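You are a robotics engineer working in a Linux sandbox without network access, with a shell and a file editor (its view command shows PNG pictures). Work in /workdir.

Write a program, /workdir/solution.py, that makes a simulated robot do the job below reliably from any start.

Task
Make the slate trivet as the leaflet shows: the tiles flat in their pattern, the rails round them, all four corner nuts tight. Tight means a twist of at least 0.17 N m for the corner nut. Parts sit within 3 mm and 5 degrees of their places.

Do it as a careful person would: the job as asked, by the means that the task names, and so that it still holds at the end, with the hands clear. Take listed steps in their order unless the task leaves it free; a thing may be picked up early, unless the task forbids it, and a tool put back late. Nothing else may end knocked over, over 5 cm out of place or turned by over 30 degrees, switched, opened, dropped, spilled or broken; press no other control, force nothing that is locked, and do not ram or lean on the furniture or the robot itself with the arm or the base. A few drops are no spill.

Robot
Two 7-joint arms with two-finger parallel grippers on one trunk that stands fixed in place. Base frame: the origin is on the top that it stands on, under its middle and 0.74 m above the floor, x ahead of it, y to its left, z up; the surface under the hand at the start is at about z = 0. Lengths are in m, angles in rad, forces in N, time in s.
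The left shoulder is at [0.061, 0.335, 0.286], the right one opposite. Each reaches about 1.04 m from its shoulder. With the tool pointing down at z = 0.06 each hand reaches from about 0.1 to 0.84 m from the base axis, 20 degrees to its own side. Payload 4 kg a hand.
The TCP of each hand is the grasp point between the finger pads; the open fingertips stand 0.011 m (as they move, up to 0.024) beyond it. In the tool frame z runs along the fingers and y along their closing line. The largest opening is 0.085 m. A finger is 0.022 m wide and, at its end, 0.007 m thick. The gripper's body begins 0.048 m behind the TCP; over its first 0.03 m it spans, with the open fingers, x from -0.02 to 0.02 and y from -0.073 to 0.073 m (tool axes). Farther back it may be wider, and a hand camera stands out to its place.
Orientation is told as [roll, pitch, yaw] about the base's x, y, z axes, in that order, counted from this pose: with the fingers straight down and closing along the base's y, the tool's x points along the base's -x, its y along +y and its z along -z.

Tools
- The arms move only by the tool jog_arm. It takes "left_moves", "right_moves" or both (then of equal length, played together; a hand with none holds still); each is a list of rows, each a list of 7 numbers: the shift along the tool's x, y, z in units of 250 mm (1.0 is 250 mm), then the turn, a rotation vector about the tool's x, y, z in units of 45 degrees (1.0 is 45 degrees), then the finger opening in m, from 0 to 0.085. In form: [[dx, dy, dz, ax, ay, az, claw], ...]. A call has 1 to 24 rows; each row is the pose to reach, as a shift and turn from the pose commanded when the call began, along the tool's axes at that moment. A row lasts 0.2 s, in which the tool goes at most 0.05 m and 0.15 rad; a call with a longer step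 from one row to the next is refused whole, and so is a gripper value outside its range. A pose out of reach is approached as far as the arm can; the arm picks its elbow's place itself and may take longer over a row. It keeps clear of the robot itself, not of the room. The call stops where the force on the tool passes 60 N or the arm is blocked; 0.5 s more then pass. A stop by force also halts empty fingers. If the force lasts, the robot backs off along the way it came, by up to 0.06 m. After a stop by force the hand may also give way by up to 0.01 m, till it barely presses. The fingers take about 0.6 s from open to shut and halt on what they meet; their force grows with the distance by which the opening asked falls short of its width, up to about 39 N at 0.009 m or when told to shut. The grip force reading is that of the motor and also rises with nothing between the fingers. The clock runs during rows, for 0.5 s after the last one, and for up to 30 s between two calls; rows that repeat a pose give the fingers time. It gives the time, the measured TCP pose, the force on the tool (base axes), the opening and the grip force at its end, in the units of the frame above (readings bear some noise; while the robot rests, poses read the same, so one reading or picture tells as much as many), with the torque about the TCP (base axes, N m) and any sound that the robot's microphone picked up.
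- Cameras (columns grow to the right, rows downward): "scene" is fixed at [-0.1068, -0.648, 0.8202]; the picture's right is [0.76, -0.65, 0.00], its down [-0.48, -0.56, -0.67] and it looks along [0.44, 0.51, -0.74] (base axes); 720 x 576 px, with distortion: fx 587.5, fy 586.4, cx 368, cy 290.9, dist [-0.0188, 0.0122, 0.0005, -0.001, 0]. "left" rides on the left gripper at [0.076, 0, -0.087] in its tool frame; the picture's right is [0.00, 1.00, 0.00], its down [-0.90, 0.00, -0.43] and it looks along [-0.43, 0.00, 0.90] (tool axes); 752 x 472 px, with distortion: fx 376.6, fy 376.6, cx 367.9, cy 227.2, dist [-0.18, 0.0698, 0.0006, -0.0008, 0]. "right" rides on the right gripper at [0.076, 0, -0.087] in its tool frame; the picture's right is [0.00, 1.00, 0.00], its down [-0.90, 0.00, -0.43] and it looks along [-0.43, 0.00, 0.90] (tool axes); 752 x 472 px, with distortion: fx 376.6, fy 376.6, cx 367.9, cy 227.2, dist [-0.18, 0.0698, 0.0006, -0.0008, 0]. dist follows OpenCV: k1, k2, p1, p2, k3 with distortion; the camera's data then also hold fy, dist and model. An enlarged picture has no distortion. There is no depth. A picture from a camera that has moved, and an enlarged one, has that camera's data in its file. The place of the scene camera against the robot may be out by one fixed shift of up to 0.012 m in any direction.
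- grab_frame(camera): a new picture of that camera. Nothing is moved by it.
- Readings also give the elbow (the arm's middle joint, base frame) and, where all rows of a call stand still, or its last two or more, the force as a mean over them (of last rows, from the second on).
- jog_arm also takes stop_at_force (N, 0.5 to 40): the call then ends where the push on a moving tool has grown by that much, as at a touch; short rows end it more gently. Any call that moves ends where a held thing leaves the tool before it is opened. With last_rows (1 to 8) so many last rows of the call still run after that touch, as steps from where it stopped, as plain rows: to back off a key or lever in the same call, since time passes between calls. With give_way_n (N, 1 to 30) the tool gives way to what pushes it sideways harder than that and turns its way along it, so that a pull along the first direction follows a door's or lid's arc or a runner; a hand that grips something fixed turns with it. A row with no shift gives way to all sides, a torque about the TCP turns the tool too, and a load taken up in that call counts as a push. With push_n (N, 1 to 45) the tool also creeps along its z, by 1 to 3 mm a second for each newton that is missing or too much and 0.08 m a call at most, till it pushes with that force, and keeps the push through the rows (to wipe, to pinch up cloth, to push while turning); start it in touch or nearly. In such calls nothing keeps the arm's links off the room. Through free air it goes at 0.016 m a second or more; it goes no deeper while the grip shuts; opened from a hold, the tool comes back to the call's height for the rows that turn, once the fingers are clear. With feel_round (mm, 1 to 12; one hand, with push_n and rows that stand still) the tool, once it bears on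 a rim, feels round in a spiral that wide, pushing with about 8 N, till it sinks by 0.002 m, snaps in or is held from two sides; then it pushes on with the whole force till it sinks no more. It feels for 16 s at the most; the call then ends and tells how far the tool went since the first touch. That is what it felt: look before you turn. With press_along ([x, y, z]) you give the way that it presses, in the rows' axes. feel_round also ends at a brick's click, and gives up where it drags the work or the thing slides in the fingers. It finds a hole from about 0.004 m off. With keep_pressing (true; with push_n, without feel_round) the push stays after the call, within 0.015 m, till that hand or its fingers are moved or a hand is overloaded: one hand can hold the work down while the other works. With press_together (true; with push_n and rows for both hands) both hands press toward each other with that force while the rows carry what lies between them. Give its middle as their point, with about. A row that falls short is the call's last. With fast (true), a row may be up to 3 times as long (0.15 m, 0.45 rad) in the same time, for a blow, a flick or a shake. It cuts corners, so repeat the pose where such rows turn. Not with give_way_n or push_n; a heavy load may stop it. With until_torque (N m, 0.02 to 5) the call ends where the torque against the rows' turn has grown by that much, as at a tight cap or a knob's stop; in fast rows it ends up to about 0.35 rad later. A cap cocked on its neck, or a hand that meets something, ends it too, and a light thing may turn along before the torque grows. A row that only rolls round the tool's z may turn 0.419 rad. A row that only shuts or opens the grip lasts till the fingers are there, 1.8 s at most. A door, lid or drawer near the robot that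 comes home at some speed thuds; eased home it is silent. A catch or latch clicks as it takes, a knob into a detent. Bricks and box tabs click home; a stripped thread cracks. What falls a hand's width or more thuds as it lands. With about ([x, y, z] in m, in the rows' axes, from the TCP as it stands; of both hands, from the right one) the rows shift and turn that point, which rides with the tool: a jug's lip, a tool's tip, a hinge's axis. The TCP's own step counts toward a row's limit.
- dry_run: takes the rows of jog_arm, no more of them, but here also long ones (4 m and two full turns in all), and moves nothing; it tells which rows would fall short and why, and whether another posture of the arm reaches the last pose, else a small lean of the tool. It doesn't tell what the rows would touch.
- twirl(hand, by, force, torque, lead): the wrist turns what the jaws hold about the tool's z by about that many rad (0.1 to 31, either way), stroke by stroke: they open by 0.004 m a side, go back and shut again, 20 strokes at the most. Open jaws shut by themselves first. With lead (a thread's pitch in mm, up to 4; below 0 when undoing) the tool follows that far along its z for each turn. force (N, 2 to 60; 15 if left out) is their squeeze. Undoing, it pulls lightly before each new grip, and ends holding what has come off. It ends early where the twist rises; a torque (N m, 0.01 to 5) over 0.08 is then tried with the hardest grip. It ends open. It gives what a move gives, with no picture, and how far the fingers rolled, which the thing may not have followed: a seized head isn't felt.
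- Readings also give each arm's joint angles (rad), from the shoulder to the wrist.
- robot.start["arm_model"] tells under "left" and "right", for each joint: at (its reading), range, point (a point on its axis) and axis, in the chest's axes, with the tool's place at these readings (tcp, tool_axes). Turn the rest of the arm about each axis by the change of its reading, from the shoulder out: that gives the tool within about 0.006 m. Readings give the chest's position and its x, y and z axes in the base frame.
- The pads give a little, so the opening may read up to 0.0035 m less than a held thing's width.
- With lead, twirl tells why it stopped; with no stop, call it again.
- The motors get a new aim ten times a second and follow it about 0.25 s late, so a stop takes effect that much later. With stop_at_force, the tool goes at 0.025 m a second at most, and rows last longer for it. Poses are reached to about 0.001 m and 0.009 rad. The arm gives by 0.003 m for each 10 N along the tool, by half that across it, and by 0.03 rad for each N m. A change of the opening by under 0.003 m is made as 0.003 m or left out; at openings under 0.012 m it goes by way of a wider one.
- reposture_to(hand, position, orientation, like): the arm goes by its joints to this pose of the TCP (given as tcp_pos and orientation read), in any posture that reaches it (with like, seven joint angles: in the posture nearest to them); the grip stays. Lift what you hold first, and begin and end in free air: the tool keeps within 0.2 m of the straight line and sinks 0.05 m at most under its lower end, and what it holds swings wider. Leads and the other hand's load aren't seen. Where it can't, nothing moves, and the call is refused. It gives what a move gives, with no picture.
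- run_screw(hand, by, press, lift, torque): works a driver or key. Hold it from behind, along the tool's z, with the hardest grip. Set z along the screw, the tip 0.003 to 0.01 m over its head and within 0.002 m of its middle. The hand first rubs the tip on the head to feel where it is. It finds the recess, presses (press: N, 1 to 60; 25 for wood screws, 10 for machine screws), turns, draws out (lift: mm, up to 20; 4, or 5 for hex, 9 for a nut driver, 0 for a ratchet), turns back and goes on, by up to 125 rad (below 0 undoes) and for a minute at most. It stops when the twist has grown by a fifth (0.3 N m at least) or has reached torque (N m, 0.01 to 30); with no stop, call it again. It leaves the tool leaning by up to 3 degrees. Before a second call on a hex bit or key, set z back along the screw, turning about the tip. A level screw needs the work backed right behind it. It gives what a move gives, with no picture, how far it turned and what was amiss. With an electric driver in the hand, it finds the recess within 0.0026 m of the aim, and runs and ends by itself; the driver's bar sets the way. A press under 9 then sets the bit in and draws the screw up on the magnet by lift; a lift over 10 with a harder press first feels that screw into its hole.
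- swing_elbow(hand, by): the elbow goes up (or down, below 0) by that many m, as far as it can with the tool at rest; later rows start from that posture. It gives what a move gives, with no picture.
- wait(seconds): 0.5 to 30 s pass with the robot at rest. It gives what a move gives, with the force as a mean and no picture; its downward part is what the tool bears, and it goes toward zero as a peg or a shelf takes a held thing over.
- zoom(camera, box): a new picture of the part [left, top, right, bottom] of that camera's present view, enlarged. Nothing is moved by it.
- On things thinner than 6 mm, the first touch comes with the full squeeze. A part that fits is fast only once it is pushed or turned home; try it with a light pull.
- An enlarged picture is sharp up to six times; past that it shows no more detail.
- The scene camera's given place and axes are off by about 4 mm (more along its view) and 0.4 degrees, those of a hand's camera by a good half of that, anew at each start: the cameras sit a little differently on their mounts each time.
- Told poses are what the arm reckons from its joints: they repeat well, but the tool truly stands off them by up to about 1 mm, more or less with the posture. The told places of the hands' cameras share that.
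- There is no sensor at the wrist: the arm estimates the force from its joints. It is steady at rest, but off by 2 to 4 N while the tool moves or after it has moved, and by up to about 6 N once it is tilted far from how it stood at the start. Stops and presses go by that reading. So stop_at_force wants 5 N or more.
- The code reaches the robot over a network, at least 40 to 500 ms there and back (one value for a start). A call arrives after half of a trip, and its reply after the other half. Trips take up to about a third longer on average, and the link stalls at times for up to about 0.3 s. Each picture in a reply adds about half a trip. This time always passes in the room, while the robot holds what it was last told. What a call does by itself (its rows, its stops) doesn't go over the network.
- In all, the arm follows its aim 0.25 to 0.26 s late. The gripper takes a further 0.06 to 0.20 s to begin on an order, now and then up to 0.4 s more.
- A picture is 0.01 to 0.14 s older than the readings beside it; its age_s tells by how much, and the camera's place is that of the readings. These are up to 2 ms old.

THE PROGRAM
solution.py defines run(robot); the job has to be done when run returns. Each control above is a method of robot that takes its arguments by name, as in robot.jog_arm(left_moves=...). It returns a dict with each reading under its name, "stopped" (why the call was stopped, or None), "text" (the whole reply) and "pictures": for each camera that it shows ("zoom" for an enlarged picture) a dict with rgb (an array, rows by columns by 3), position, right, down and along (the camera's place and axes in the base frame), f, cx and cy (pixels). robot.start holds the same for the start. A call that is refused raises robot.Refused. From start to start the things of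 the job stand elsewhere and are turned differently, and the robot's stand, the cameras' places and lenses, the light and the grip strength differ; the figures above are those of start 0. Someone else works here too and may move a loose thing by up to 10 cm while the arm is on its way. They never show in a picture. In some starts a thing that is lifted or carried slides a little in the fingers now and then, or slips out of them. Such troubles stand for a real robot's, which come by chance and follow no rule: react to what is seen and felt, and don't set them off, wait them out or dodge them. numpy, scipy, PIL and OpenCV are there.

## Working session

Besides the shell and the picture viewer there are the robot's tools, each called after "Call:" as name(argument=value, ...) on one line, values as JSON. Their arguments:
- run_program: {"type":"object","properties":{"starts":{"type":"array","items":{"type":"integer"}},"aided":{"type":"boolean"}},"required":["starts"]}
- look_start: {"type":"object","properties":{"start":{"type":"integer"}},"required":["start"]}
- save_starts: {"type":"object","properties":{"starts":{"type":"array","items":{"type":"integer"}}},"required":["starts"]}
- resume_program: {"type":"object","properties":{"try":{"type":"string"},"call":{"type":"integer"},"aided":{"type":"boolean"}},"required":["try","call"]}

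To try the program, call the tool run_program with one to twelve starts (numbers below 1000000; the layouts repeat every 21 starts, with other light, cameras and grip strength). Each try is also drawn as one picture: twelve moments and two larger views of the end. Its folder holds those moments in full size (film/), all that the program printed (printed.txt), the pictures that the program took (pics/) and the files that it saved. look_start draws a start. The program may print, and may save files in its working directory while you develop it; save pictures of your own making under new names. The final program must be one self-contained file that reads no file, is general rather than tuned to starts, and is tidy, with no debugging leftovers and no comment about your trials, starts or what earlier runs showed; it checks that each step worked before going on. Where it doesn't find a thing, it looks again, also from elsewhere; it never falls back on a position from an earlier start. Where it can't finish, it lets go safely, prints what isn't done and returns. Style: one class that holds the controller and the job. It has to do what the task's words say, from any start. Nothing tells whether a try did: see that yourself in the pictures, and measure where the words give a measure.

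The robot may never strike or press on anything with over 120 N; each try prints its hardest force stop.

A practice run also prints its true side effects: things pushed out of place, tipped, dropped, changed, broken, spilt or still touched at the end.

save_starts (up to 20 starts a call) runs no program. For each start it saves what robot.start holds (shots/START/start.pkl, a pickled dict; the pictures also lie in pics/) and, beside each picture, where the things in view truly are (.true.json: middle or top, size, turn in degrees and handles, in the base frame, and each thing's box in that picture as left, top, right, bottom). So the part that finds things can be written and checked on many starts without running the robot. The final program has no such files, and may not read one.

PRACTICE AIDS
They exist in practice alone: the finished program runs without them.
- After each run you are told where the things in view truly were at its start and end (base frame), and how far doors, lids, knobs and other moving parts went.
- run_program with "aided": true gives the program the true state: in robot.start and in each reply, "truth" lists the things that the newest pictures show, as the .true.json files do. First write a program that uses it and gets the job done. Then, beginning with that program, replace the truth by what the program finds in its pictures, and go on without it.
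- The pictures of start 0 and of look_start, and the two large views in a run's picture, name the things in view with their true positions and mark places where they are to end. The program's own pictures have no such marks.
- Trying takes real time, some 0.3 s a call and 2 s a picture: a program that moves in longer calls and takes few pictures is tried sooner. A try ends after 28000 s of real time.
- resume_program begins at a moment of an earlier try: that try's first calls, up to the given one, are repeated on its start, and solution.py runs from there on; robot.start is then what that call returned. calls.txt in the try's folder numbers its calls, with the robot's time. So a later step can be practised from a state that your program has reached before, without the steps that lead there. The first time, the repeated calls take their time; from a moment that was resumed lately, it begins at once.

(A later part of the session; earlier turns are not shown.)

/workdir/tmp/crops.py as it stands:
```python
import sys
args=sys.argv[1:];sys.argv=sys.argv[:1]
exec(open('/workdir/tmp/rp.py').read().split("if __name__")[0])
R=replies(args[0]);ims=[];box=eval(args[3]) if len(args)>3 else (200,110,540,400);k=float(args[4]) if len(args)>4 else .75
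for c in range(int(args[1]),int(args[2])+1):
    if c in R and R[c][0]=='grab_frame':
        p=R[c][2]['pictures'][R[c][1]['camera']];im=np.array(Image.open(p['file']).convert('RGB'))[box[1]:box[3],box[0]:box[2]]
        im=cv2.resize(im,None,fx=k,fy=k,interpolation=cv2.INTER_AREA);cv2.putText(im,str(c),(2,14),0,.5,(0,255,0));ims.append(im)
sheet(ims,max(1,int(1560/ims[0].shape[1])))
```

Call:
resume_program(try="runs/026_start39", call=481)

```text
start 39: the program ran to its end; ended at 2133 s after 370 calls; force stops 0; side effects: none; picture: runs/029_start39/film.png
truly, at the start (base frame, m): trivet board middle [0.496, -0.135, 0.025], turned -41.0 degrees; long rail middle [0.304, -0.265, 0.008], turned -46.0 degrees; short rail middle [0.259, 0.004, 0.008], turned -45.0 degrees; long rail middle [0.223, -0.312, 0.008], turned 149.0 degrees; short rail middle [0.834, -0.179, 0.008], turned 148.0 degrees; orange square tile middle [0.17, -0.103, 0.006], turned -36.0 degrees; orange square tile middle [0.521, -0.528, 0.006], turned -62.0 degrees; green square tile middle [0.822, -0.467, 0.006], turned 170.0 degrees; green square tile middle [0.276, -0.132, 0.006], turned 146.0 degrees; beige corner tile middle [0.349, 0.05, 0.006], turned 116.0 degrees; beige corner tile middle [0.729, -0.509, 0.006], turned -34.0 degrees; beige corner tile middle [0.579, -0.339, 0.006], turned -155.0 degrees; beige corner tile middle [0.128, 0.153, 0.006], turned 30.0 degrees; black end tile middle [0.525, -0.404, 0.006], turned -121.0 degrees; grey end tile middle [0.067, -0.163, 0.006], turned -2.0 degrees; black end tile middle [0.727, -0.335, 0.006], turned -149.0 degrees
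truly, at the end (base frame, m): trivet board middle [0.497, -0.135, 0.025], turned -41.0 degrees; long rail middle [0.442, -0.198, 0.028], turned -41.0 degrees; short rail middle [0.402, -0.053, 0.028], turned -131.0 degrees; long rail middle [0.552, -0.072, 0.028], turned 139.0 degrees; short rail middle [0.592, -0.217, 0.028], turned -131.0 degrees; orange square tile middle [0.52, -0.109, 0.026], turned -86.0 degrees; orange square tile middle [0.473, -0.161, 0.026], turned 4.0 degrees; green square tile middle [0.522, -0.157, 0.026], turned -176.0 degrees; green square tile middle [0.47, -0.112, 0.026], turned 94.0 degrees; beige corner tile middle [0.549, -0.131, 0.026], turned 139.0 degrees; beige corner tile middle [0.445, -0.139, 0.026], turned -41.0 degrees; beige corner tile middle [0.493, -0.082, 0.026], turned -131.0 degrees; beige corner tile middle [0.501, -0.187, 0.026], turned 49.0 degrees; black end tile middle [0.587, -0.167, 0.026], turned -40.0 degrees; grey end tile middle [0.452, -0.05, 0.026], turned 139.0 degrees; grey end tile middle [0.541, -0.221, 0.026], turned -40.0 degrees
 1061.0 s  [532] the nut spins freely: it is upside down on its stud
 1086.2 s  [549] the fingers met something on the way down to the upturned nut
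 1119.1 s  [575] the fingers met something on the way down to the upturned nut
 1189.2 s  [626] nut laid, 0.3 mm and 0.0 degrees off
 1404.5 s  [665] nut tight
 1424.2 s  [681] nut laid, 0.7 mm and 0.0 degrees off
 1635.0 s  [721] nut tight
 1655.3 s  [736] nut laid, 0.9 mm and 0.0 degrees off
 1866.5 s  [774] nut tight
 1912.2 s  [804] nut laid, 0.6 mm and 0.0 degrees off
 2122.7 s  [844] nut tight
 2126.1 s  [846] the orange tile needs a closer look
 2128.4 s  [848] orange tile laid, 0.8 mm and 0.6 degrees off
 2132.6 s  [851] the trivet is finished
```

```bash
cd /workdir; python tmp/rp.py 29_39 532 626 | cut -c1-175 | sed -n 1,95p;  python tmp/crops.py 29_39 530 626
```

```text
532 1061.0 grab r 0  [535.2 -280.2 102.4 | 0.17 0.00 59.87] op 0.0355 gf 0 F [-0.5 -2.  -2.3] Tz 0.03  ['589_right.png']
533 1062.8 wait r 0 {'seconds': 0.5} [535.3 -280.1 102.3 | 0.17 0.00 59.87] op 0.0355 gf 0 F [-0.8 -2.1 -2.3] Tz -0.01  
534 1064.3 jog_ r 3  [545.6 -245.6 109.5 | 0.29 0.00 75.00] op 0.0144 gf 0 F [-0.1 -1.8 -0.9] Tz -0.06  
535 1064.3 grab r 0  [545.6 -245.6 109.5 | 0.29 0.00 75.00] op 0.0144 gf 0 F [-0.1 -1.8 -0.9] Tz -0.06  ['592_right.png']
536 1066.7 jog_ r 2  [533.3 -279.1 129.5 | 0.00 -0.29 67.04] op 0.0544 gf 0 F [ 0.  -2.2 -3. ] Tz 0.04  
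537 1066.7 grab r 0  [533.3 -279.1 129.5 | 0.00 -0.29 67.04] op 0.0544 gf 0 F [ 0.  -2.2 -3. ] Tz 0.04  ['594_right.png']
538 1068.4 jog_ r 2  [534.8 -279.9 82.9 | -0.29 0.17 67.49] op 0.0403 gf 0 F [ 0.5 -1.4 -0.2] Tz 0.02  
539 1070.2 jog_ r 5 {'stop_at_force': 8} [534.4 -280.2 60.5 | -0.29 0.17 67.49] op 0.0403 gf 0 F [-0.1 -2.  -0.4] Tz 0.08  
540 1071.6 jog_ r 1  [534.4 -279.8 61.0 | -0.29 0.17 67.49] op 0.0240 gf 22 F [-0.7 -1.6 -2.2] Tz 0.06  
541 1074.4 jog_ r 5  [488.2 -405.0 94.6 | -0.23 0.17 82.28] op 0.0240 gf 23 F [-0.1 -0.7 -2.8] Tz 0.08  
542 1074.4 grab r 0  [488.2 -405.0 94.6 | -0.23 0.17 82.28] op 0.0240 gf 23 F [-0.1 -0.7 -2.8] Tz 0.08  ['599_right.png']
543 1076.3 jog_ r 2  [489.5 -404.5 54.5 | -0.11 -0.11 82.62] op 0.0240 gf 23 F [-1.3 -1.6 -1.7] Tz 0.03  
544 1078.7 jog_ r 8 {'stop_at_force': 7} [489.9 -404.0 24.8 | -0.11 -0.11 82.62] op 0.0230 gf 22 F [-0.5 -0.8 -1.5] Tz -0.05 stopped in row 8 (right hand): the force on the to
545 1080.6 jog_ r 1  [489.1 -405.2 24.6 | 0.00 -0.11 82.62] op 0.0304 gf 0 F [-0.7 -1.4 -1.4] Tz 0.01  
546 1081.6 jog_ r 1  [489.0 -404.2 30.9 | -0.11 -0.11 82.62] op 0.0304 gf 0 F [-0.1 -1.1 -0.1] Tz -0.09  
547 1084.2 jog_ r 8  [491.4 -388.8 30.2 | -0.40 57.07 82.45] op 0.0304 gf 0 F [ 1.1 -1.6  0.5] Tz -0.28  
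548 1084.2 grab r 0  [491.4 -388.8 30.2 | -0.40 57.07 82.45] op 0.0304 gf 0 F [ 1.1 -1.6  0.5] Tz -0.28  ['606_right.png']
549 1086.2 jog_ r 2 {'stop_at_force': 8} [491.4 -389.2 27.0 | -0.17 56.49 82.79] op 0.0304 gf 0 F [-0.7 -0.6 -0.1] Tz -0.04 stopped in row 2 (right hand): the force on the too
550 1087.5 wait r 0 {'seconds': 0.5} [491.0 -389.3 27.3 | -0.52 56.89 82.28] op 0.0304 gf 0 F [-1.1  0.1  0.1] Tz 0.10  
551 1088.7 jog_ r 2  [491.1 -388.7 83.4 | -0.40 57.01 82.22] op 0.0304 gf 0 F [ 2.4 -0.1 -1. ] Tz -0.42  
552 1091.8 jog_ r 9  [488.8 -403.5 95.9 | -0.11 0.17 82.62] op 0.0544 gf 0 F [-0.9  0.2  0.5] Tz -0.11  
553 1091.8 grab r 0  [488.8 -403.5 95.9 | -0.11 0.17 82.62] op 0.0544 gf 0 F [-0.9  0.2  0.5] Tz -0.11  ['611_right.png']
554 1093.5 jog_ r 2  [489.5 -403.6 48.0 | 0.11 0.23 82.51] op 0.0403 gf 0 F [-0.2  0.  -1. ] Tz -0.02  
555 1095.3 jog_ r 5 {'stop_at_force': 8} [489.6 -403.8 25.7 | 0.11 0.23 82.51] op 0.0403 gf 0 F [-0.6 -0.7 -0.8] Tz 0.01  
556 1096.6 jog_ r 1  [489.7 -403.7 26.1 | 0.11 0.23 82.51] op 0.0230 gf 23 F [-0.4 -0.6 -0.7] Tz 0.01  
557 1098.4 jog_ r 4  [500.2 -411.7 95.5 | -0.00 0.29 74.14] op 0.0230 gf 23 F [-1.2 -0.2 -0.7] Tz 0.00  
558 1098.4 grab r 0  [500.2 -411.7 95.5 | -0.00 0.29 74.14] op 0.0230 gf 23 F [-1.2 -0.2 -0.7] Tz 0.00  ['616_right.png']
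559 1100.2 jog_ r 2  [500.3 -411.9 54.6 | -0.00 0.29 74.14] op 0.0230 gf 23 F [-1.   0.4 -1.7] Tz -0.03  
560 1102.6 jog_ r 8 {'stop_at_force': 7} [501.7 -411.9 25.6 | -0.00 0.29 74.14] op 0.0230 gf 23 F [-0.7 -1.5 -0.4] Tz -0.04 stopped in row 8 (right hand): the force on the too
561 1104.3 jog_ r 1  [501.8 -411.9 25.6 | 0.23 -0.11 74.14] op 0.0304 gf 0 F [-0.2 -2.2 -1.7] Tz 0.01  
562 1105.3 jog_ r 1  [501.2 -411.5 31.9 | 0.23 -0.11 74.14] op 0.0304 gf 0 F [ 0.2 -1.  -2.2] Tz -0.11  
563 1107.7 jog_ r 8  [505.3 -398.2 33.0 | -0.40 56.78 73.85] op 0.0304 gf 0 F [-2.4 -1.1  4.5] Tz 0.18  
564 1107.7 grab r 0  [505.3 -398.2 33.0 | -0.40 56.78 73.85] op 0.0304 gf 0 F [-2.4 -1.1  4.5] Tz 0.18  ['622_right.png']
565 1109.3 jog_ r 2  [505.4 -399.6 30.7 | -0.29 56.09 73.91] op 0.0304 gf 0 F [-1.9 -5.6 10.2] Tz -0.04  
566 1110.5 jog_ r 2  [505.2 -399.6 31.2 | -1.20 56.44 72.99] op 0.0304 gf 0 F [-1.4 -8.6 11.5] Tz -0.02  
567 1111.7 jog_ r 2  [504.9 -399.5 31.1 | 0.57 56.38 74.37] op 0.0304 gf 0 F [ 0.8 -9.6 15.4] Tz -0.37  
568 1112.8 jog_ r 2  [505.0 -399.2 31.5 | -0.52 56.67 73.51] op 0.0304 gf 0 F [ -2.6 -11.5  22.3] Tz -0.13  
569 1112.8 grab r 0  [505.0 -399.2 31.5 | -0.52 56.67 73.51] op 0.0304 gf 0 F [ -2.6 -11.5  22.3] Tz -0.13  ['627_right.png']
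570 1114.5 jog_ r 2  [505.2 -399.1 31.2 | -0.17 56.49 73.91] op 0.0304 gf 0 F [ -2.7 -12.5  23.6] Tz 0.08  
571 1114.5 grab r 0  [505.2 -399.1 31.2 | -0.17 56.49 73.91] op 0.0304 gf 0 F [ -2.7 -12.5  23.6] Tz 0.08  ['629_right.png']
572 1116.0 jog_ r 2  [504.8 -399.0 31.4 | -0.23 56.61 73.68] op 0.0304 gf 0 F [ -1.  -15.2  27.8] Tz -0.48  
573 1116.0 grab r 0  [504.8 -399.0 31.4 | -0.23 56.61 73.68] op 0.0304 gf 0 F [ -1.  -15.2  27.8] Tz -0.48  ['631_right.png']
574 1117.7 jog_ r 2  [504.7 -399.1 31.1 | -0.57 56.44 73.17] op 0.0304 gf 0 F [ -3.  -15.9  31. ] Tz -0.20  
575 1119.1 jog_ r 2 {'stop_at_force': 8} [505.7 -398.8 29.0 | -0.57 54.49 73.40] op 0.0304 gf 0 F [ 0.6 -2.2  1.7] Tz -0.30 stopped in row 2 (right hand): the force on the too
576 1120.4 wait r 0 {'seconds': 0.5} [505.3 -398.8 28.9 | -0.80 55.18 73.22] op 0.0304 gf 0 F [-0.7 -2.2 -0.2] Tz -0.02  
577 1121.6 jog_ r 2  [505.2 -398.2 83.6 | -0.69 55.41 73.40] op 0.0304 gf 0 F [ 0.  -0.1 -1.5] Tz -0.09  
578 1124.6 jog_ r 9  [500.9 -411.3 96.2 | -0.11 0.29 74.20] op 0.0544 gf 0 F [-1.4 -1.1 -2.9] Tz 0.01  
579 1124.6 grab r 0  [500.9 -411.3 96.2 | -0.11 0.29 74.20] op 0.0544 gf 0 F [-1.4 -1.1 -2.9] Tz 0.01  ['637_right.png']
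580 1126.3 jog_ r 2  [500.6 -411.2 47.2 | 0.23 -0.11 74.08] op 0.0403 gf 0 F [-1.2  0.  -1.1] Tz 0.03  
581 1128.1 jog_ r 5 {'stop_at_force': 8} [501.0 -410.8 25.4 | 0.11 -0.11 74.08] op 0.0403 gf 0 F [ 0.8 -0.8 -0.7] Tz 0.12  
582 1129.5 jog_ r 1  [501.1 -410.8 25.3 | 0.11 -0.11 74.20] op 0.0230 gf 23 F [-0.1 -0.8 -0.6] Tz 0.09  
583 1131.1 jog_ r 3  [506.8 -445.5 96.2 | 0.17 -0.23 74.20] op 0.0230 gf 23 F [ 0.7  0.1 -2.1] Tz -0.12  
584 1131.1 grab r 0  [506.8 -445.5 96.2 | 0.17 -0.23 74.20] op 0.0230 gf 23 F [ 0.7  0.1 -2.1] Tz -0.12  ['642_right.png']
585 1133.1 jog_ r 2  [507.8 -447.3 54.7 | 0.00 -0.11 74.08] op 0.0230 gf 23 F [ 0.1 -0.4 -1.5] Tz 0.07  
586 1135.5 jog_ r 8 {'stop_at_force': 7} [507.4 -447.2 24.7 | 0.00 0.00 74.08] op 0.0230 gf 23 F [-1.3 -1.1 -0.2] Tz 0.12 stopped in row 8 (right hand): the force on the tool 
587 1137.2 jog_ r 1  [507.5 -447.1 24.6 | 0.00 0.00 74.08] op 0.0304 gf 0 F [-1.1 -1.2 -0.3] Tz 0.11  
588 1138.2 jog_ r 1  [507.9 -446.9 31.2 | 0.00 0.00 74.08] op 0.0304 gf 0 F [ 0.4 -1.1 -2.2] Tz 0.01  
589 1140.8 jog_ r 8  [510.7 -433.4 30.0 | -0.80 57.41 73.63] op 0.0304 gf 0 F [0.5 1.  0.1] Tz -0.14  
590 1140.8 grab r 0  [510.7 -433.4 30.0 | -0.80 57.41 73.63] op 0.0304 gf 0 F [0.5 1.  0.1] Tz -0.14  ['649_right.png']
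591 1142.5 jog_ r 2 {'stop_at_force': 8} [510.0 -433.7 23.6 | -0.69 57.30 73.63] op 0.0304 gf 0 F [ 2.   0.6 -1.6] Tz -0.25  
592 1143.9 jog_ r 1  [510.0 -433.8 23.6 | -0.69 57.30 73.63] op 0.0230 gf 22 F [ 1.8  0.7 -1.3] Tz -0.23  
593 1144.8 jog_ r 1  [510.3 -434.0 53.7 | -0.57 57.24 73.63] op 0.0230 gf 23 F [-1.6 -0.3 -1.1] Tz 0.07  
594 1148.2 jog_ r 13  [501.4 -465.7 58.0 | 0.17 -32.83 73.91] op 0.0230 gf 23 F [-2.9  1.3 -3.3] Tz -0.12  
595 1150.6 jog_ r 8 {'stop_at_force': 7} [501.4 -466.2 26.8 | 0.29 -32.72 73.91] op 0.0230 gf 23 F [-0.4 -0.6 -2. ] Tz 0.09 stopped in row 8 (right hand): the force on the too
596 1152.0 jog_ r 1  [501.5 -466.0 26.7 | 0.29 -32.60 73.91] op 0.0304 gf 0 F [-0.3 -0.3 -2.3] Tz 0.10  
597 1153.0 jog_ r 1  [501.5 -465.5 32.9 | 0.29 -32.60 73.91] op 0.0304 gf 0 F [-1.  -0.6 -2.3] Tz -0.06  
598 1156.4 jog_ r 13  [511.9 -429.8 29.3 | -0.29 57.52 73.80] op 0.0304 gf 0 F [ 0.7 -0.9  0.1] Tz -0.06  
599 1156.4 grab r 0  [511.9 -429.8 29.3 | -0.29 57.52 73.80] op 0.0304 gf 0 F [ 0.7 -0.9  0.1] Tz -0.06  ['658_right.png']
600 1158.0 jog_ r 2 {'stop_at_force': 8} [511.9 -430.1 23.7 | -0.23 57.18 73.91] op 0.0304 gf 0 F [ 0.7 -1.   1.2] Tz -0.17  
601 1159.4 jog_ r 1  [511.7 -430.5 23.6 | -0.23 57.30 73.91] op 0.0230 gf 23 F [ 1.  -1.2  1.5] Tz -0.21  
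602 1160.4 jog_ r 1  [510.8 -430.6 53.3 | -0.23 57.18 73.91] op 0.0230 gf 23 F [ 0.1 -0.8 -2.7] Tz -0.18  
603 1163.7 jog_ r 13  [503.7 -458.5 58.0 | -0.00 -32.83 74.03] op 0.0230 gf 23 F [-1.5 -1.  -0.8] Tz -0.05  
604 1166.3 jog_ r 8 {'stop_at_force': 7} [503.4 -458.7 26.6 | 0.17 -32.72 73.80] op 0.0230 gf 23 F [ 0.3 -1.5 -0.3] Tz 0.10 stopped in row 8 (right hand): the force on the too
605 1167.5 jog_ r 1  [503.5 -458.6 26.6 | 0.17 -32.60 73.80] op 0.0304 gf 0 F [ 0.5 -1.3 -0.9] Tz 0.10  
606 1168.6 jog_ r 2  [503.3 -458.4 97.2 | 0.00 -32.49 73.80] op 0.0304 gf 0 F [-0.3  0.  -1. ] Tz -0.06  
607 1168.6 grab r 0  [503.3 -458.4 97.2 | 0.00 -32.49 73.80] op 0.0304 gf 0 F [-0.3  0.  -1. ] Tz -0.06  ['666_right.png']
608 1171.0 jog_ r 5  [610.2 -448.7 96.1 | 0.06 0.17 72.02] op 0.0544 gf 0 F [ 0.6 -0.4 -1.8] Tz -0.03  
609 1171.0 grab r 0  [610.2 -448.7 96.1 | 0.06 0.17 72.02] op 0.0544 gf 0 F [ 0.6 -0.4 -1.8] Tz -0.03  ['668_right.png']
610 1172.7 jog_ r 2  [609.5 -449.0 48.2 | 0.00 0.00 72.08] op 0.0403 gf 0 F [-1.  -0.9 -1.2] Tz -0.04  
611 1174.5 jog_ r 5 {'stop_at_force': 8} [608.7 -448.5 25.6 | 0.11 0.00 72.02] op 0.0403 gf 0 F [-0.1 -0.4 -1.8] Tz 0.03  
612 1175.8 jog_ r 1  [610.0 -448.5 26.1 | 0.00 0.00 72.08] op 0.0243 gf 23 F [ 0.8  0.9 -0.9] Tz 0.02  
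613 1178.0 jog_ r 7  [534.8 -278.9 88.4 | -0.40 0.63 103.19] op 0.0243 gf 23 F [-1.6 -0.4 -3.3] Tz -0.02  
614 1178.0 grab r 0  [534.8 -278.9 88.4 | -0.40 0.63 103.19] op 0.0243 gf 23 F [-1.6 -0.4 -3.3] Tz -0.02  ['673_right.png']
615 1179.7 jog_ r 1  [535.3 -279.3 79.9 | 0.11 -0.11 103.08] op 0.0243 gf 23 F [-0.8 -1.  -2.2] Tz 0.01  
616 1179.7 grab r 0  [535.3 -279.3 79.9 | 0.11 -0.11 103.08] op 0.0243 gf 23 F [-0.8 -1.  -2.2] Tz 0.01  ['675_right.png']
617 1181.4 jog_ r 2  [536.1 -278.2 79.6 | 0.11 -0.11 103.08] op 0.0243 gf 23 F [-0.1  0.2 -0.2] Tz -0.06  
618 1181.4 grab r 0  [536.1 -278.2 79.6 | 0.11 -0.11 103.08] op 0.0243 gf 23 F [-0.1  0.2 -0.2] Tz -0.06  ['677_right.png']
619 1183.0 jog_ r 2  [534.9 -278.6 79.5 | 0.06 0.40 103.02] op 0.0243 gf 23 F [-2.1 -2.1 -1.8] Tz -0.01  
620 1183.0 grab r 0  [534.9 -278.6 79.5 | 0.06 0.40 103.02] op 0.0243 gf 23 F [-2.1 -2.1 -1.8] Tz -0.01  ['679_right.png']
621 1184.6 jog_ r 2  [535.8 -278.6 79.9 | 0.00 -0.06 103.13] op 0.0243 gf 23 F [-1.  -0.6 -2.5] Tz -0.01  
622 1184.6 grab r 0  [535.8 -278.6 79.9 | 0.00 -0.06 103.13] op 0.0243 gf 23 F [-1.  -0.6 -2.5] Tz -0.01  ['681_right.png']
623 1186.7 jog_ r 3 {'stop_at_force': 6} [535.3 -278.7 67.9 | 0.17 -0.11 102.90] op 0.0237 gf 23 F [-1.7 -0.9 -0.5] Tz -0.09 stopped in row 3 (right hand): the force on the to
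624 1187.9 jog_ r 1  [535.7 -278.5 67.8 | 0.17 -0.11 103.42] op 0.0307 gf 0 F [-2.3  0.7 -1.6] Tz -0.01  
625 1189.2 jog_ r 2  [535.0 -278.6 138.4 | 0.11 -0.11 103.42] op 0.0307 gf 0 F [-0.7 -1.3 -0.6] Tz -0.07  
626 1189.2 grab r 0  [535.0 -278.6 138.4 | 0.11 -0.11 103.42] op 0.0307 gf 0 F [-0.7 -1.3 -0.6] Tz -0.07  ['685_right.png']
```

View /workdir/tmp/a.png

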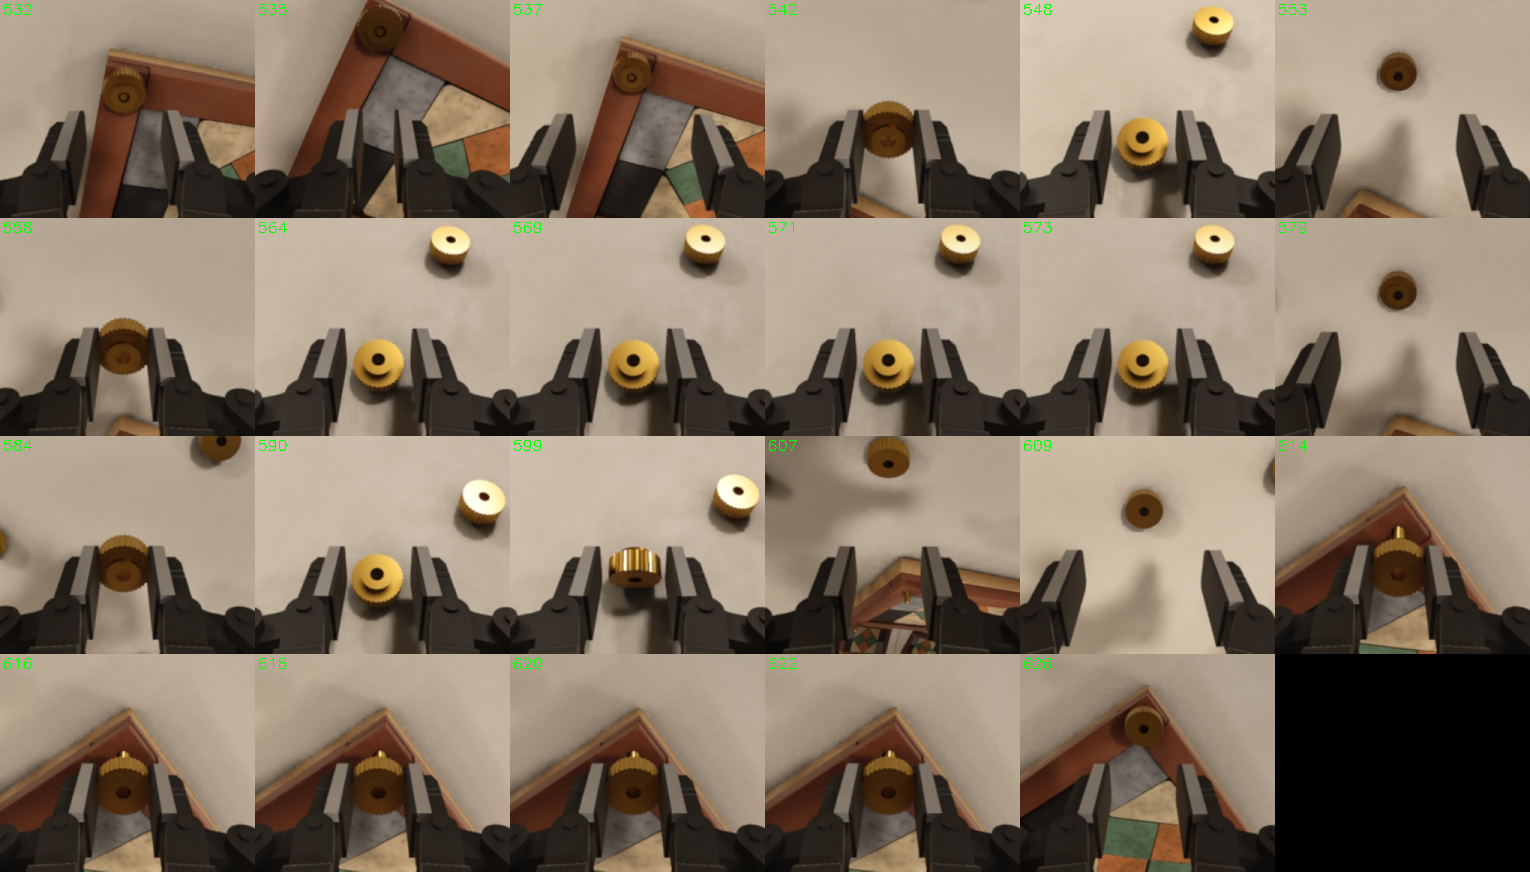

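```bash
cd /workdir; ls; wc -l src/*.py; sed -n 1,330p src/e_job.py
```

```text
build.sh
lib0.py
lib1.py
lib2.py
pics
runs
shots
solution.py
src
start0
tmp
   402 src/a_head.py
   212 src/b_vision.py
   231 src/c_find.py
   197 src/d_arm.py
  1229 src/e_job.py
  2271 total
# ---------------------------------------------------------------- the controller and the job

LOOK_HEIGHT, SURVEY_HEIGHT, PRESS_DEPTH = 0.07, 0.28, 0.0016
SNUG_TORQUE, FIRM_TORQUE = 0.19, 0.27
PART_NAMES, FLAT_LIES = [name for name in KINDS if family(name) == name], ("nut", "upturned nut")
TABLE = prism(rectangle(-3, 3, -3, 3), -1, 0)
CELLS = np.dstack(np.meshgrid(np.arange(-0.06, 1.2, 0.03), np.arange(-0.9, 0.9, 0.03), [0.0])).reshape(-1, 3)


class TrivetMaker:
    """Finds the kit on the table and puts it together in the leaflet's order.

    Whatever goes wrong on the way raises RuntimeError; the job then takes stock and goes on from what it sees.
    """

    def __init__(self, robot):
        self.robot, self.readings = robot, dict(robot.start)
        self.arms = [make_arm(hand, robot.start) for hand in HANDS]
        self.shoulders = np.array([arm.shoulder for arm in self.arms])
        self.stand = stand_balls(self.shoulders)
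        self.steps = leaflet_steps()
        self.seats = [seat for step in self.steps for seat in step]
        self.board = self.leaflet = self.wall = self.odds = self.active = self.lost = None
        self.board_in_doubt, self.inspected, self.detours = False, False, 0
        self.furniture, self.loose, self.phantoms, self.table_points = [], [], [], list(self.shoulders[:, :2])
        self.dice, self.troubles = np.random.default_rng(0), (RuntimeError, ValueError, robot.Refused)

    def say(self, text):
        print(f"{self.readings['clock']:7.1f} s  {text}")

    # ------------------------------------------------------------ controls

    def call(self, control, **arguments):
        reply = getattr(self.robot, control)(**arguments)
        self.readings.update(reply)
        return reply

    def read(self, arm, name):
        return np.array(self.readings[f"{arm.hand}_{name}"], float)

    def tool(self, arm):
        return tool_pose(self.readings, arm.hand)

    def station(self, arm):
        station, wrist = stations_of(arm, self.tool(arm)), arm.sign * self.read(arm, "joint angles")[6]
        station[ROLL] = wrist + wrap(station[ROLL] - wrist)
        return station

    def other(self, arm):
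        return self.arms[arm is self.arms[0]]

    def reckon(self, arm):
        """Keep track of the pose last commanded, from which rows count; the tool stands within a small step of it."""
        error = unscrew(inverse(arm.aim) @ self.tool(arm))
        arm.aim = arm.aim @ screw(error * np.where(np.abs(error) > np.repeat([0.001, 0.009], 3), 1, 0.25))

    def jog(self, arm, rows, **options):
        """Play rows of shifts, turns and openings; tells whether the hand stopped at a touch."""
        moves = np.round(np.array(rows) / [*ROW_UNITS, 1], 6).tolist()
        stopped = self.call("jog_arm", **{f"{arm.hand}_moves": moves}, **options)["stopped"]
        arm.aim = arm.aim @ screw(rows[-1][:6])
        self.reckon(arm)
        self.feel_load(arm)
        if stopped and not options:
            arm.mishaps.append(self.station(arm))
            raise RuntimeError(f"the {arm.hand} hand was stopped: {stopped}")
        return bool(stopped)

    def feel_load(self, arm):
        if arm.load and self.read(arm, "opening") < KINDS[arm.load.name].width - 0.006:
            self.lost = Item(name=arm.load.name, frame=self.tool(arm) @ inverse(arm.load.grip))
            arm.load = None
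            raise RuntimeError(f"the {self.lost.name} slipped out of the {arm.hand} hand")

    def play(self, arm, path, **options):
        """Go through tool poses; tells whether the hand stopped at a touch."""
        for first in range(0, len(path), MOST_ROWS):
            back, poses = inverse(arm.aim), path[first:first + MOST_ROWS]
            if self.jog(arm, [[*unscrew(back @ frame), arm.claw] for frame in poses], **options):
                return True
            if np.abs(shortfall(self.tool(arm), poses[-1]) / np.repeat([0.012, 0.04], 3)).max() > 1:
                arm.mishaps.append(stations_of(arm, poses[-1]))
                raise RuntimeError(f"the {arm.hand} hand fell short of its aim")
        return False

    def line(self, start, goal, step=ROW_SHIFT):
        change = unscrew(inverse(start) @ goal)
        count = 1 + int(max(np.linalg.norm(change[:3]) / step, np.linalg.norm(change[3:]) / ROW_TURN))
        return [start @ screw(change * k / count) for k in range(1, count + 1)]

    def move(self, arm, goal):
        self.play(arm, self.line(arm.aim, goal))

    def lift(self, arm, by):
        self.move(arm, raised(arm.aim, by))

    def lower(self, arm, height, force=8, line=UP):
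        """Go down a line slowly till the TCP is at this height; tells whether something was touched on the way."""
        goal = pose(*line * (height - arm.aim[2, 3]) / line[2]) @ arm.aim
        return self.play(arm, self.line(arm.aim, goal, 0.005), stop_at_force=force)

    def settle(self, arm, goal, within, points):
        """Go to a pose near by, so exactly that these points in tool axes are over their places.

        The arm moves in small steps, so it comes at the pose anew till that is so.
        """
        def miss():
            return np.hypot(*(carry(self.tool(arm), points) - carry(goal, points))[:, :2].T).max()

        self.move(arm, goal)
        for allowed in within + np.linspace(0, 0.0003, 7):
            if allowed - 0.0007 < miss() < allowed + 0.0005:
                self.snap(arm)
            if miss() < allowed:
                break
            side = self.dice.uniform(0, TURN)
            self.play(arm, [pose(0.003 * np.cos(side), 0.003 * np.sin(side), 0.002) @ goal @ pose(yaw=0.03), goal])

    def set_claw(self, arm, opening):
        arm.claw = min(WIDE_OPEN, float(opening))
        self.jog(arm, [[0, 0, 0, 0, 0, 0, arm.claw]])

    # ------------------------------------------------------------ getting about

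    def cover(self, arm):
        """Balls that cover the hand and what it holds, in tool axes."""
        hand = hand_balls(min(WIDE_OPEN, max(arm.claw, self.read(arm, "opening"))))
        return np.vstack([hand, load_balls(arm.load.name, arm.load.grip)]) if arm.load else hand

    def balls(self, arm):
        return arm_balls(arm, self.read(arm, "joint angles"), self.cover(arm))

    def sweep(self, arm, path):
        """The balls that an arm covers at each pose of a path from where it is: its elbow swings along."""
        return arm_balls(arm, follow(arm, self.read(arm, "joint angles"), path), self.cover(arm))

    def clearance(self, balls, others=None):
        """How far each set of balls stays from the furniture, the stand and other balls."""
        room = [outside(solid, balls[..., :3]) - balls[..., 3] for solid in self.furniture]
        room += [ball_gaps(balls, self.stand) - 0.008]
        room += [] if others is None else [ball_gaps(balls, others) - 0.02]
        return np.min(room, 0).min(-1)

    def effort(self, arm, tools, opening):
        """How awkward each of a stack of tool poses is for an arm; infinite where it can't take the pose."""
        flat = tools.reshape(-1, 4, 4)
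        stations, costs = stations_of(arm, flat), np.full(len(flat), np.inf)
        near = (np.abs(stations[:, REACH] - 0.45) < 0.28) & (np.abs(stations[:, ROLL]) < 3.0)
        if near.any():
            stations = stations[near]
            angles = postures(arm, stations)
            balls = arm_balls(arm, angles, hand_balls(min(opening, WIDE_OPEN)))
            room, bulk = self.clearance(balls), balls[:, balls[0, :, 3] > 0.015]
            studs = np.c_[carry(self.board, [stud.corners[8:].mean(0) for stud in STUDS]), np.zeros(4)]
            good = reaches(arm, angles, flat[near], 0.025) & (room > 0.005)
            good &= (lowest(bulk) > 0.018) & (ball_gaps(bulk, studs).min(-1) > 0.003)
            rise = (TRAVEL_HEIGHT - lowest(balls)).clip(0)[:, None, None] * (0, 0, 1, 0)
            good &= ball_gaps(np.hstack([balls + rise / 2, balls + rise]), self.stand).min(-1) > 0.007
            excess = np.c_[0.04 - room, np.hypot(*stations[:, OUTWARD:].T), np.abs(stations[:, ROLL]) - 2.2,
                           np.abs(angles[:, 0]) - 1.8, 0.8 - angles[:, 3], angles[:, 3] - 2.3, 0.2 - angles[:, 5],
                           stations[:, REACH] - 0.7, 0.28 - np.hypot(*(flat[near, :2, 3] - self.other(arm).shoulder[:2]).T)]
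            cost = excess.clip(0) @ (200, 10, 4, 12, 6, 12, 4, 500, 400)
            for mishap in arm.mishaps:
                cost += 12 * (way_length(mishap, stations) < 0.4)
            costs[near] = np.where(good, cost, np.inf)
        return costs.reshape(tools.shape[:-2])

    def approach_cost(self, arm, tools):
        return way_length(self.station(arm), stations_of(arm, tools)) + 5 * (arm is not self.active)

    def route(self, arm, end, others=None):
        """Tool poses that lead to a station clear of everything, and the balls that they sweep; None if there are none."""
        local, start, angles = self.cover(arm), self.station(arm), self.read(arm, "joint angles")
        lifted = np.array([start, end])
        for station, tool in zip(lifted, tools_at(arm, lifted)):
            station[HEIGHT] += max(0, TRAVEL_HEIGHT - (carry(tool, local[:, :3])[:, 2] - local[:, 3]).min())
        for attempt in range(120):
            mix = np.sort(self.dice.uniform(-0.3, 1.3, (2, 6)), 0).clip(0, 1) if attempt > 3 else np.outer((0.2, 0.8), np.ones(6))
            vias = lifted[0] + mix * (lifted[1] - lifted[0])
            vias[:, HEIGHT] += (0, 0.04, 0.1, 0.2)[attempt % 4]
            vias += self.dice.normal(size=(2, 6)) * (0.3, 0.1, 0, 0.6, 0.15, 0.15) * min(1, max(0, attempt - 3) / 30)
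            corners = [start, lifted[0], *(vias if attempt else []), lifted[1], end]
            legs = [leg(arm, a, b) for a, b in zip(corners, corners[1:])]
            path = tools_at(arm, np.vstack([start, *legs]))
            joints = follow(arm, angles, path)
            balls = arm_balls(arm, joints, local)
            room, up, down = self.clearance(balls, others), len(legs[0]), len(path) - len(legs[-1])
            if (reaches(arm, joints, path, -0.01)[1:].all() and lowest(balls[up:down]).min() > TRAVEL_HEIGHT - 0.006
                    and room[down - 1:].min() > -0.004 and room[up:down].min() > min(0.025, room[up], room[down - 1]) - 0.003):
                return Item(path=path[1:], balls=balls)
        return None

    def travel(self, arm, goal, opening=None):
        """Take a hand to a tool pose anywhere, with the other arm out of its way."""
        self.active, arm.claw = arm, arm.claw if opening is None else min(WIDE_OPEN, opening)
        if not arm.load:
            self.straighten(arm)
        end, idle = stations_of(arm, goal), self.other(arm)
        route = self.route(arm, end)
        if route and not self.make_way(idle, route.balls.reshape(-1, 4)):
            route = self.route(arm, end, self.balls(idle))
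        if route is None:
            arm.mishaps.append(end)
            self.make_way(arm, self.balls(idle) + (0, 0, 0, 0.15))
            self.straighten(arm, 0.55 if arm.load else 0)
            raise RuntimeError(f"the {arm.hand} hand has no clear way")
        self.play(arm, route.path)

    def make_way(self, arm, swept):
        """Park an arm clear of the balls that the other will sweep; tells whether it is clear."""
        if ball_gaps(self.balls(arm), swept).min() > 0.05:
            return True
        self.straighten(arm)
        here, gap = self.station(arm), ball_gaps(self.balls(arm), swept).min()
        for count, bearing, near, high in ((300, 1.6, 0.27, 0.42), (900, 1.9, 0.19, 0.55)):
            parks = self.dice.uniform((-bearing, near, 0.15, -2.2, 0, 0), (bearing, 0.5, high, 2.2, 0, 0), (count, 6))
            parks[::2, ROLL] = np.clip(here[ROLL], -2, 2)
            balls = arm_balls(arm, postures(arm, parks), self.cover(arm))
            room, over_board = (np.array([ball_gaps(park, others).min() for park in balls])
                                for others in (swept, np.c_[self.board[None, :3, 3], 0.2]))
            cost = self.effort(arm, tools_at(arm, parks), WIDE_OPEN) + way_length(here, parks)
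            cost += 60 * (0.2 - room).clip(0) + 20 * (0.2 - over_board).clip(0) + np.where(room > max(0.025, gap), 0, np.inf)
            for index in np.argsort(cost)[:min(4, np.isfinite(cost).sum())]:
                route = self.route(arm, parks[index], self.balls(self.other(arm)))
                if route:
                    self.play(arm, route.path)
                    return True
        return gap > 0.025

    def clear_path(self, arm, path):
        """Make sure that an arm has room to follow a path of tool poses."""
        balls = self.sweep(arm, path)
        if self.clearance(balls).min() < -0.012 or not self.make_way(self.other(arm), balls.reshape(-1, 4)):
            arm.mishaps.append(stations_of(arm, path[-1]))
            raise RuntimeError(f"the {arm.hand} arm has no room to go on")

    def straighten(self, arm, allowed=0.55):
        """Bring an arm back to its elbow-up posture if it has strayed from that."""
        if np.abs(postures(arm, self.station(arm)[None])[0] - self.read(arm, "joint angles")).max() < allowed:
            return
        if self.station(arm)[HEIGHT] < 0.13:
            self.lift(arm, 0.14 - self.station(arm)[HEIGHT])
        here, angles = self.station(arm), self.read(arm, "joint angles")
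        ends = here + self.dice.normal(size=(150, 6)) * (0.3, 0.08, 0.05, 0.3, 0, 0)
        ends = ends.clip((-1.5, 0.3, 0.16, -2.6, 0, 0), (1.5, 0.62, 0.38, 2.6, 0, 0))
        goals = postures(arm, ends)
        balls = arm_balls(arm, np.linspace(angles, goals, 20), self.cover(arm))
        room = self.clearance(balls, self.balls(self.other(arm)))
        good = (room.min(0) > np.minimum(0.02, room[0] - 0.003)) & (lowest(balls).min(0) > TRAVEL_HEIGHT)
        cost = np.abs(goals - angles).max(1) + 30 * (0.06 - room.min(0)).clip(0) + np.where(good, 0, np.inf)
        cost += self.effort(arm, tools_at(arm, ends), WIDE_OPEN) / 5
        for index in np.argsort(cost)[:min(4, np.isfinite(cost).sum())]:
            position, orientation = told_pose(tools_at(arm, ends[index]))
            with suppress(self.robot.Refused):
                self.call("reposture_to", hand=arm.hand, position=position, orientation=orientation, like=goals[index].tolist())
                self.reckon(arm)
                return

    # ------------------------------------------------------------ looking

    def view_of(self, picture, arm=None):
        """A picture of an arm's camera, or of the scene camera, with what the robot itself hides marked."""
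        view = make_view(picture)
        view.told, view.trust = view.frame, 1.0 if arm else 0.15
        block_balls(view, np.vstack([self.balls(other) for other in self.arms if other is not arm]))
        if arm:
            view.frame = camera_and_tool(arm, view.told)[0]
            block_fingers(view, self.tool(arm), min(WIDE_OPEN, self.read(arm, "opening")))
        view.tint = table_tint(view)
        if arm:
            arm.tint = view.tint if arm.tint is None else arm.tint
            view.tint[1:] = arm.tint[1:]
        return view

    def snap(self, arm):
        """Take a picture with a hand's camera, and sharpen the readings of that hand's pose by the camera's."""
        picture = self.call("grab_frame", camera=arm.hand)["pictures"][arm.hand]
        told = make_camera(picture).frame
        compare_camera(arm, self.tool(arm), told)
        self.readings.update(zip((f"{arm.hand}_tcp_pos", f"{arm.hand}_orientation"), told_pose(camera_and_tool(arm, told)[1])))
        return picture

    def look(self, arm):
        return self.view_of(self.snap(arm), arm)

    def masked(self, view):
        """A view without the robot's stand and the leaflet, whose drawings look like parts."""
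        view = Item(**{**vars(view), "blocked": view.blocked.copy()})
        block_balls(view, self.stand)
        block_out(view, placed(LEAFLET, self.leaflet).corners, 2)
        return view

    def laid_parts(self):
        return [seat for seat in self.seats if seat.laid is not None]

    def assembly(self):
        """The board with all that has been laid on it, as one model."""
        model = joined([(BOARD, np.eye(4))] + [(KINDS[seat.name].shape, seat.laid) for seat in self.laid_parts()])
        model.solids += STUDS
        return model

    def things(self, but=None):
        """The name and solid of everything on the table but one loose part."""
        return ([("board", placed(BOARD.body, self.board))]
                + [(seat.name, body(seat.name, self.board @ seat.laid)) for seat in self.laid_parts()]
                + [(part.name, body(part.name, part.frame)) for part in self.loose if part is not but])

    def clutter(self, but=None):
        return [solid for _, solid in self.things(but)] + [placed(stud, self.board) for stud in STUDS]

    def free_seats(self, name):
        return [seat for seat in self.seats if seat.name == family(name) and seat.laid is None]

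    def on_board(self, part):
        return outside(prism(BOARD.outline, -1, 1), carry(inverse(self.board), part.frame[:3, 3])) < 0

    def wanted(self, name):
        """How many parts of a kind must be lying about."""
        return len(self.free_seats(name)) - sum(family(arm.load.name) == family(name) for arm in self.arms if arm.load)

    def known(self, name):
        return [part for part in self.loose if family(part.name) == family(name)]

    def forget(self, *parts):
        self.loose = [other for other in self.loose if not any(other is part for part in parts)]

    def dismiss(self, part):
        """A part can't be felt where it seemed to lie: it has to be looked for elsewhere."""
        self.forget(part)
        self.lost = part
```

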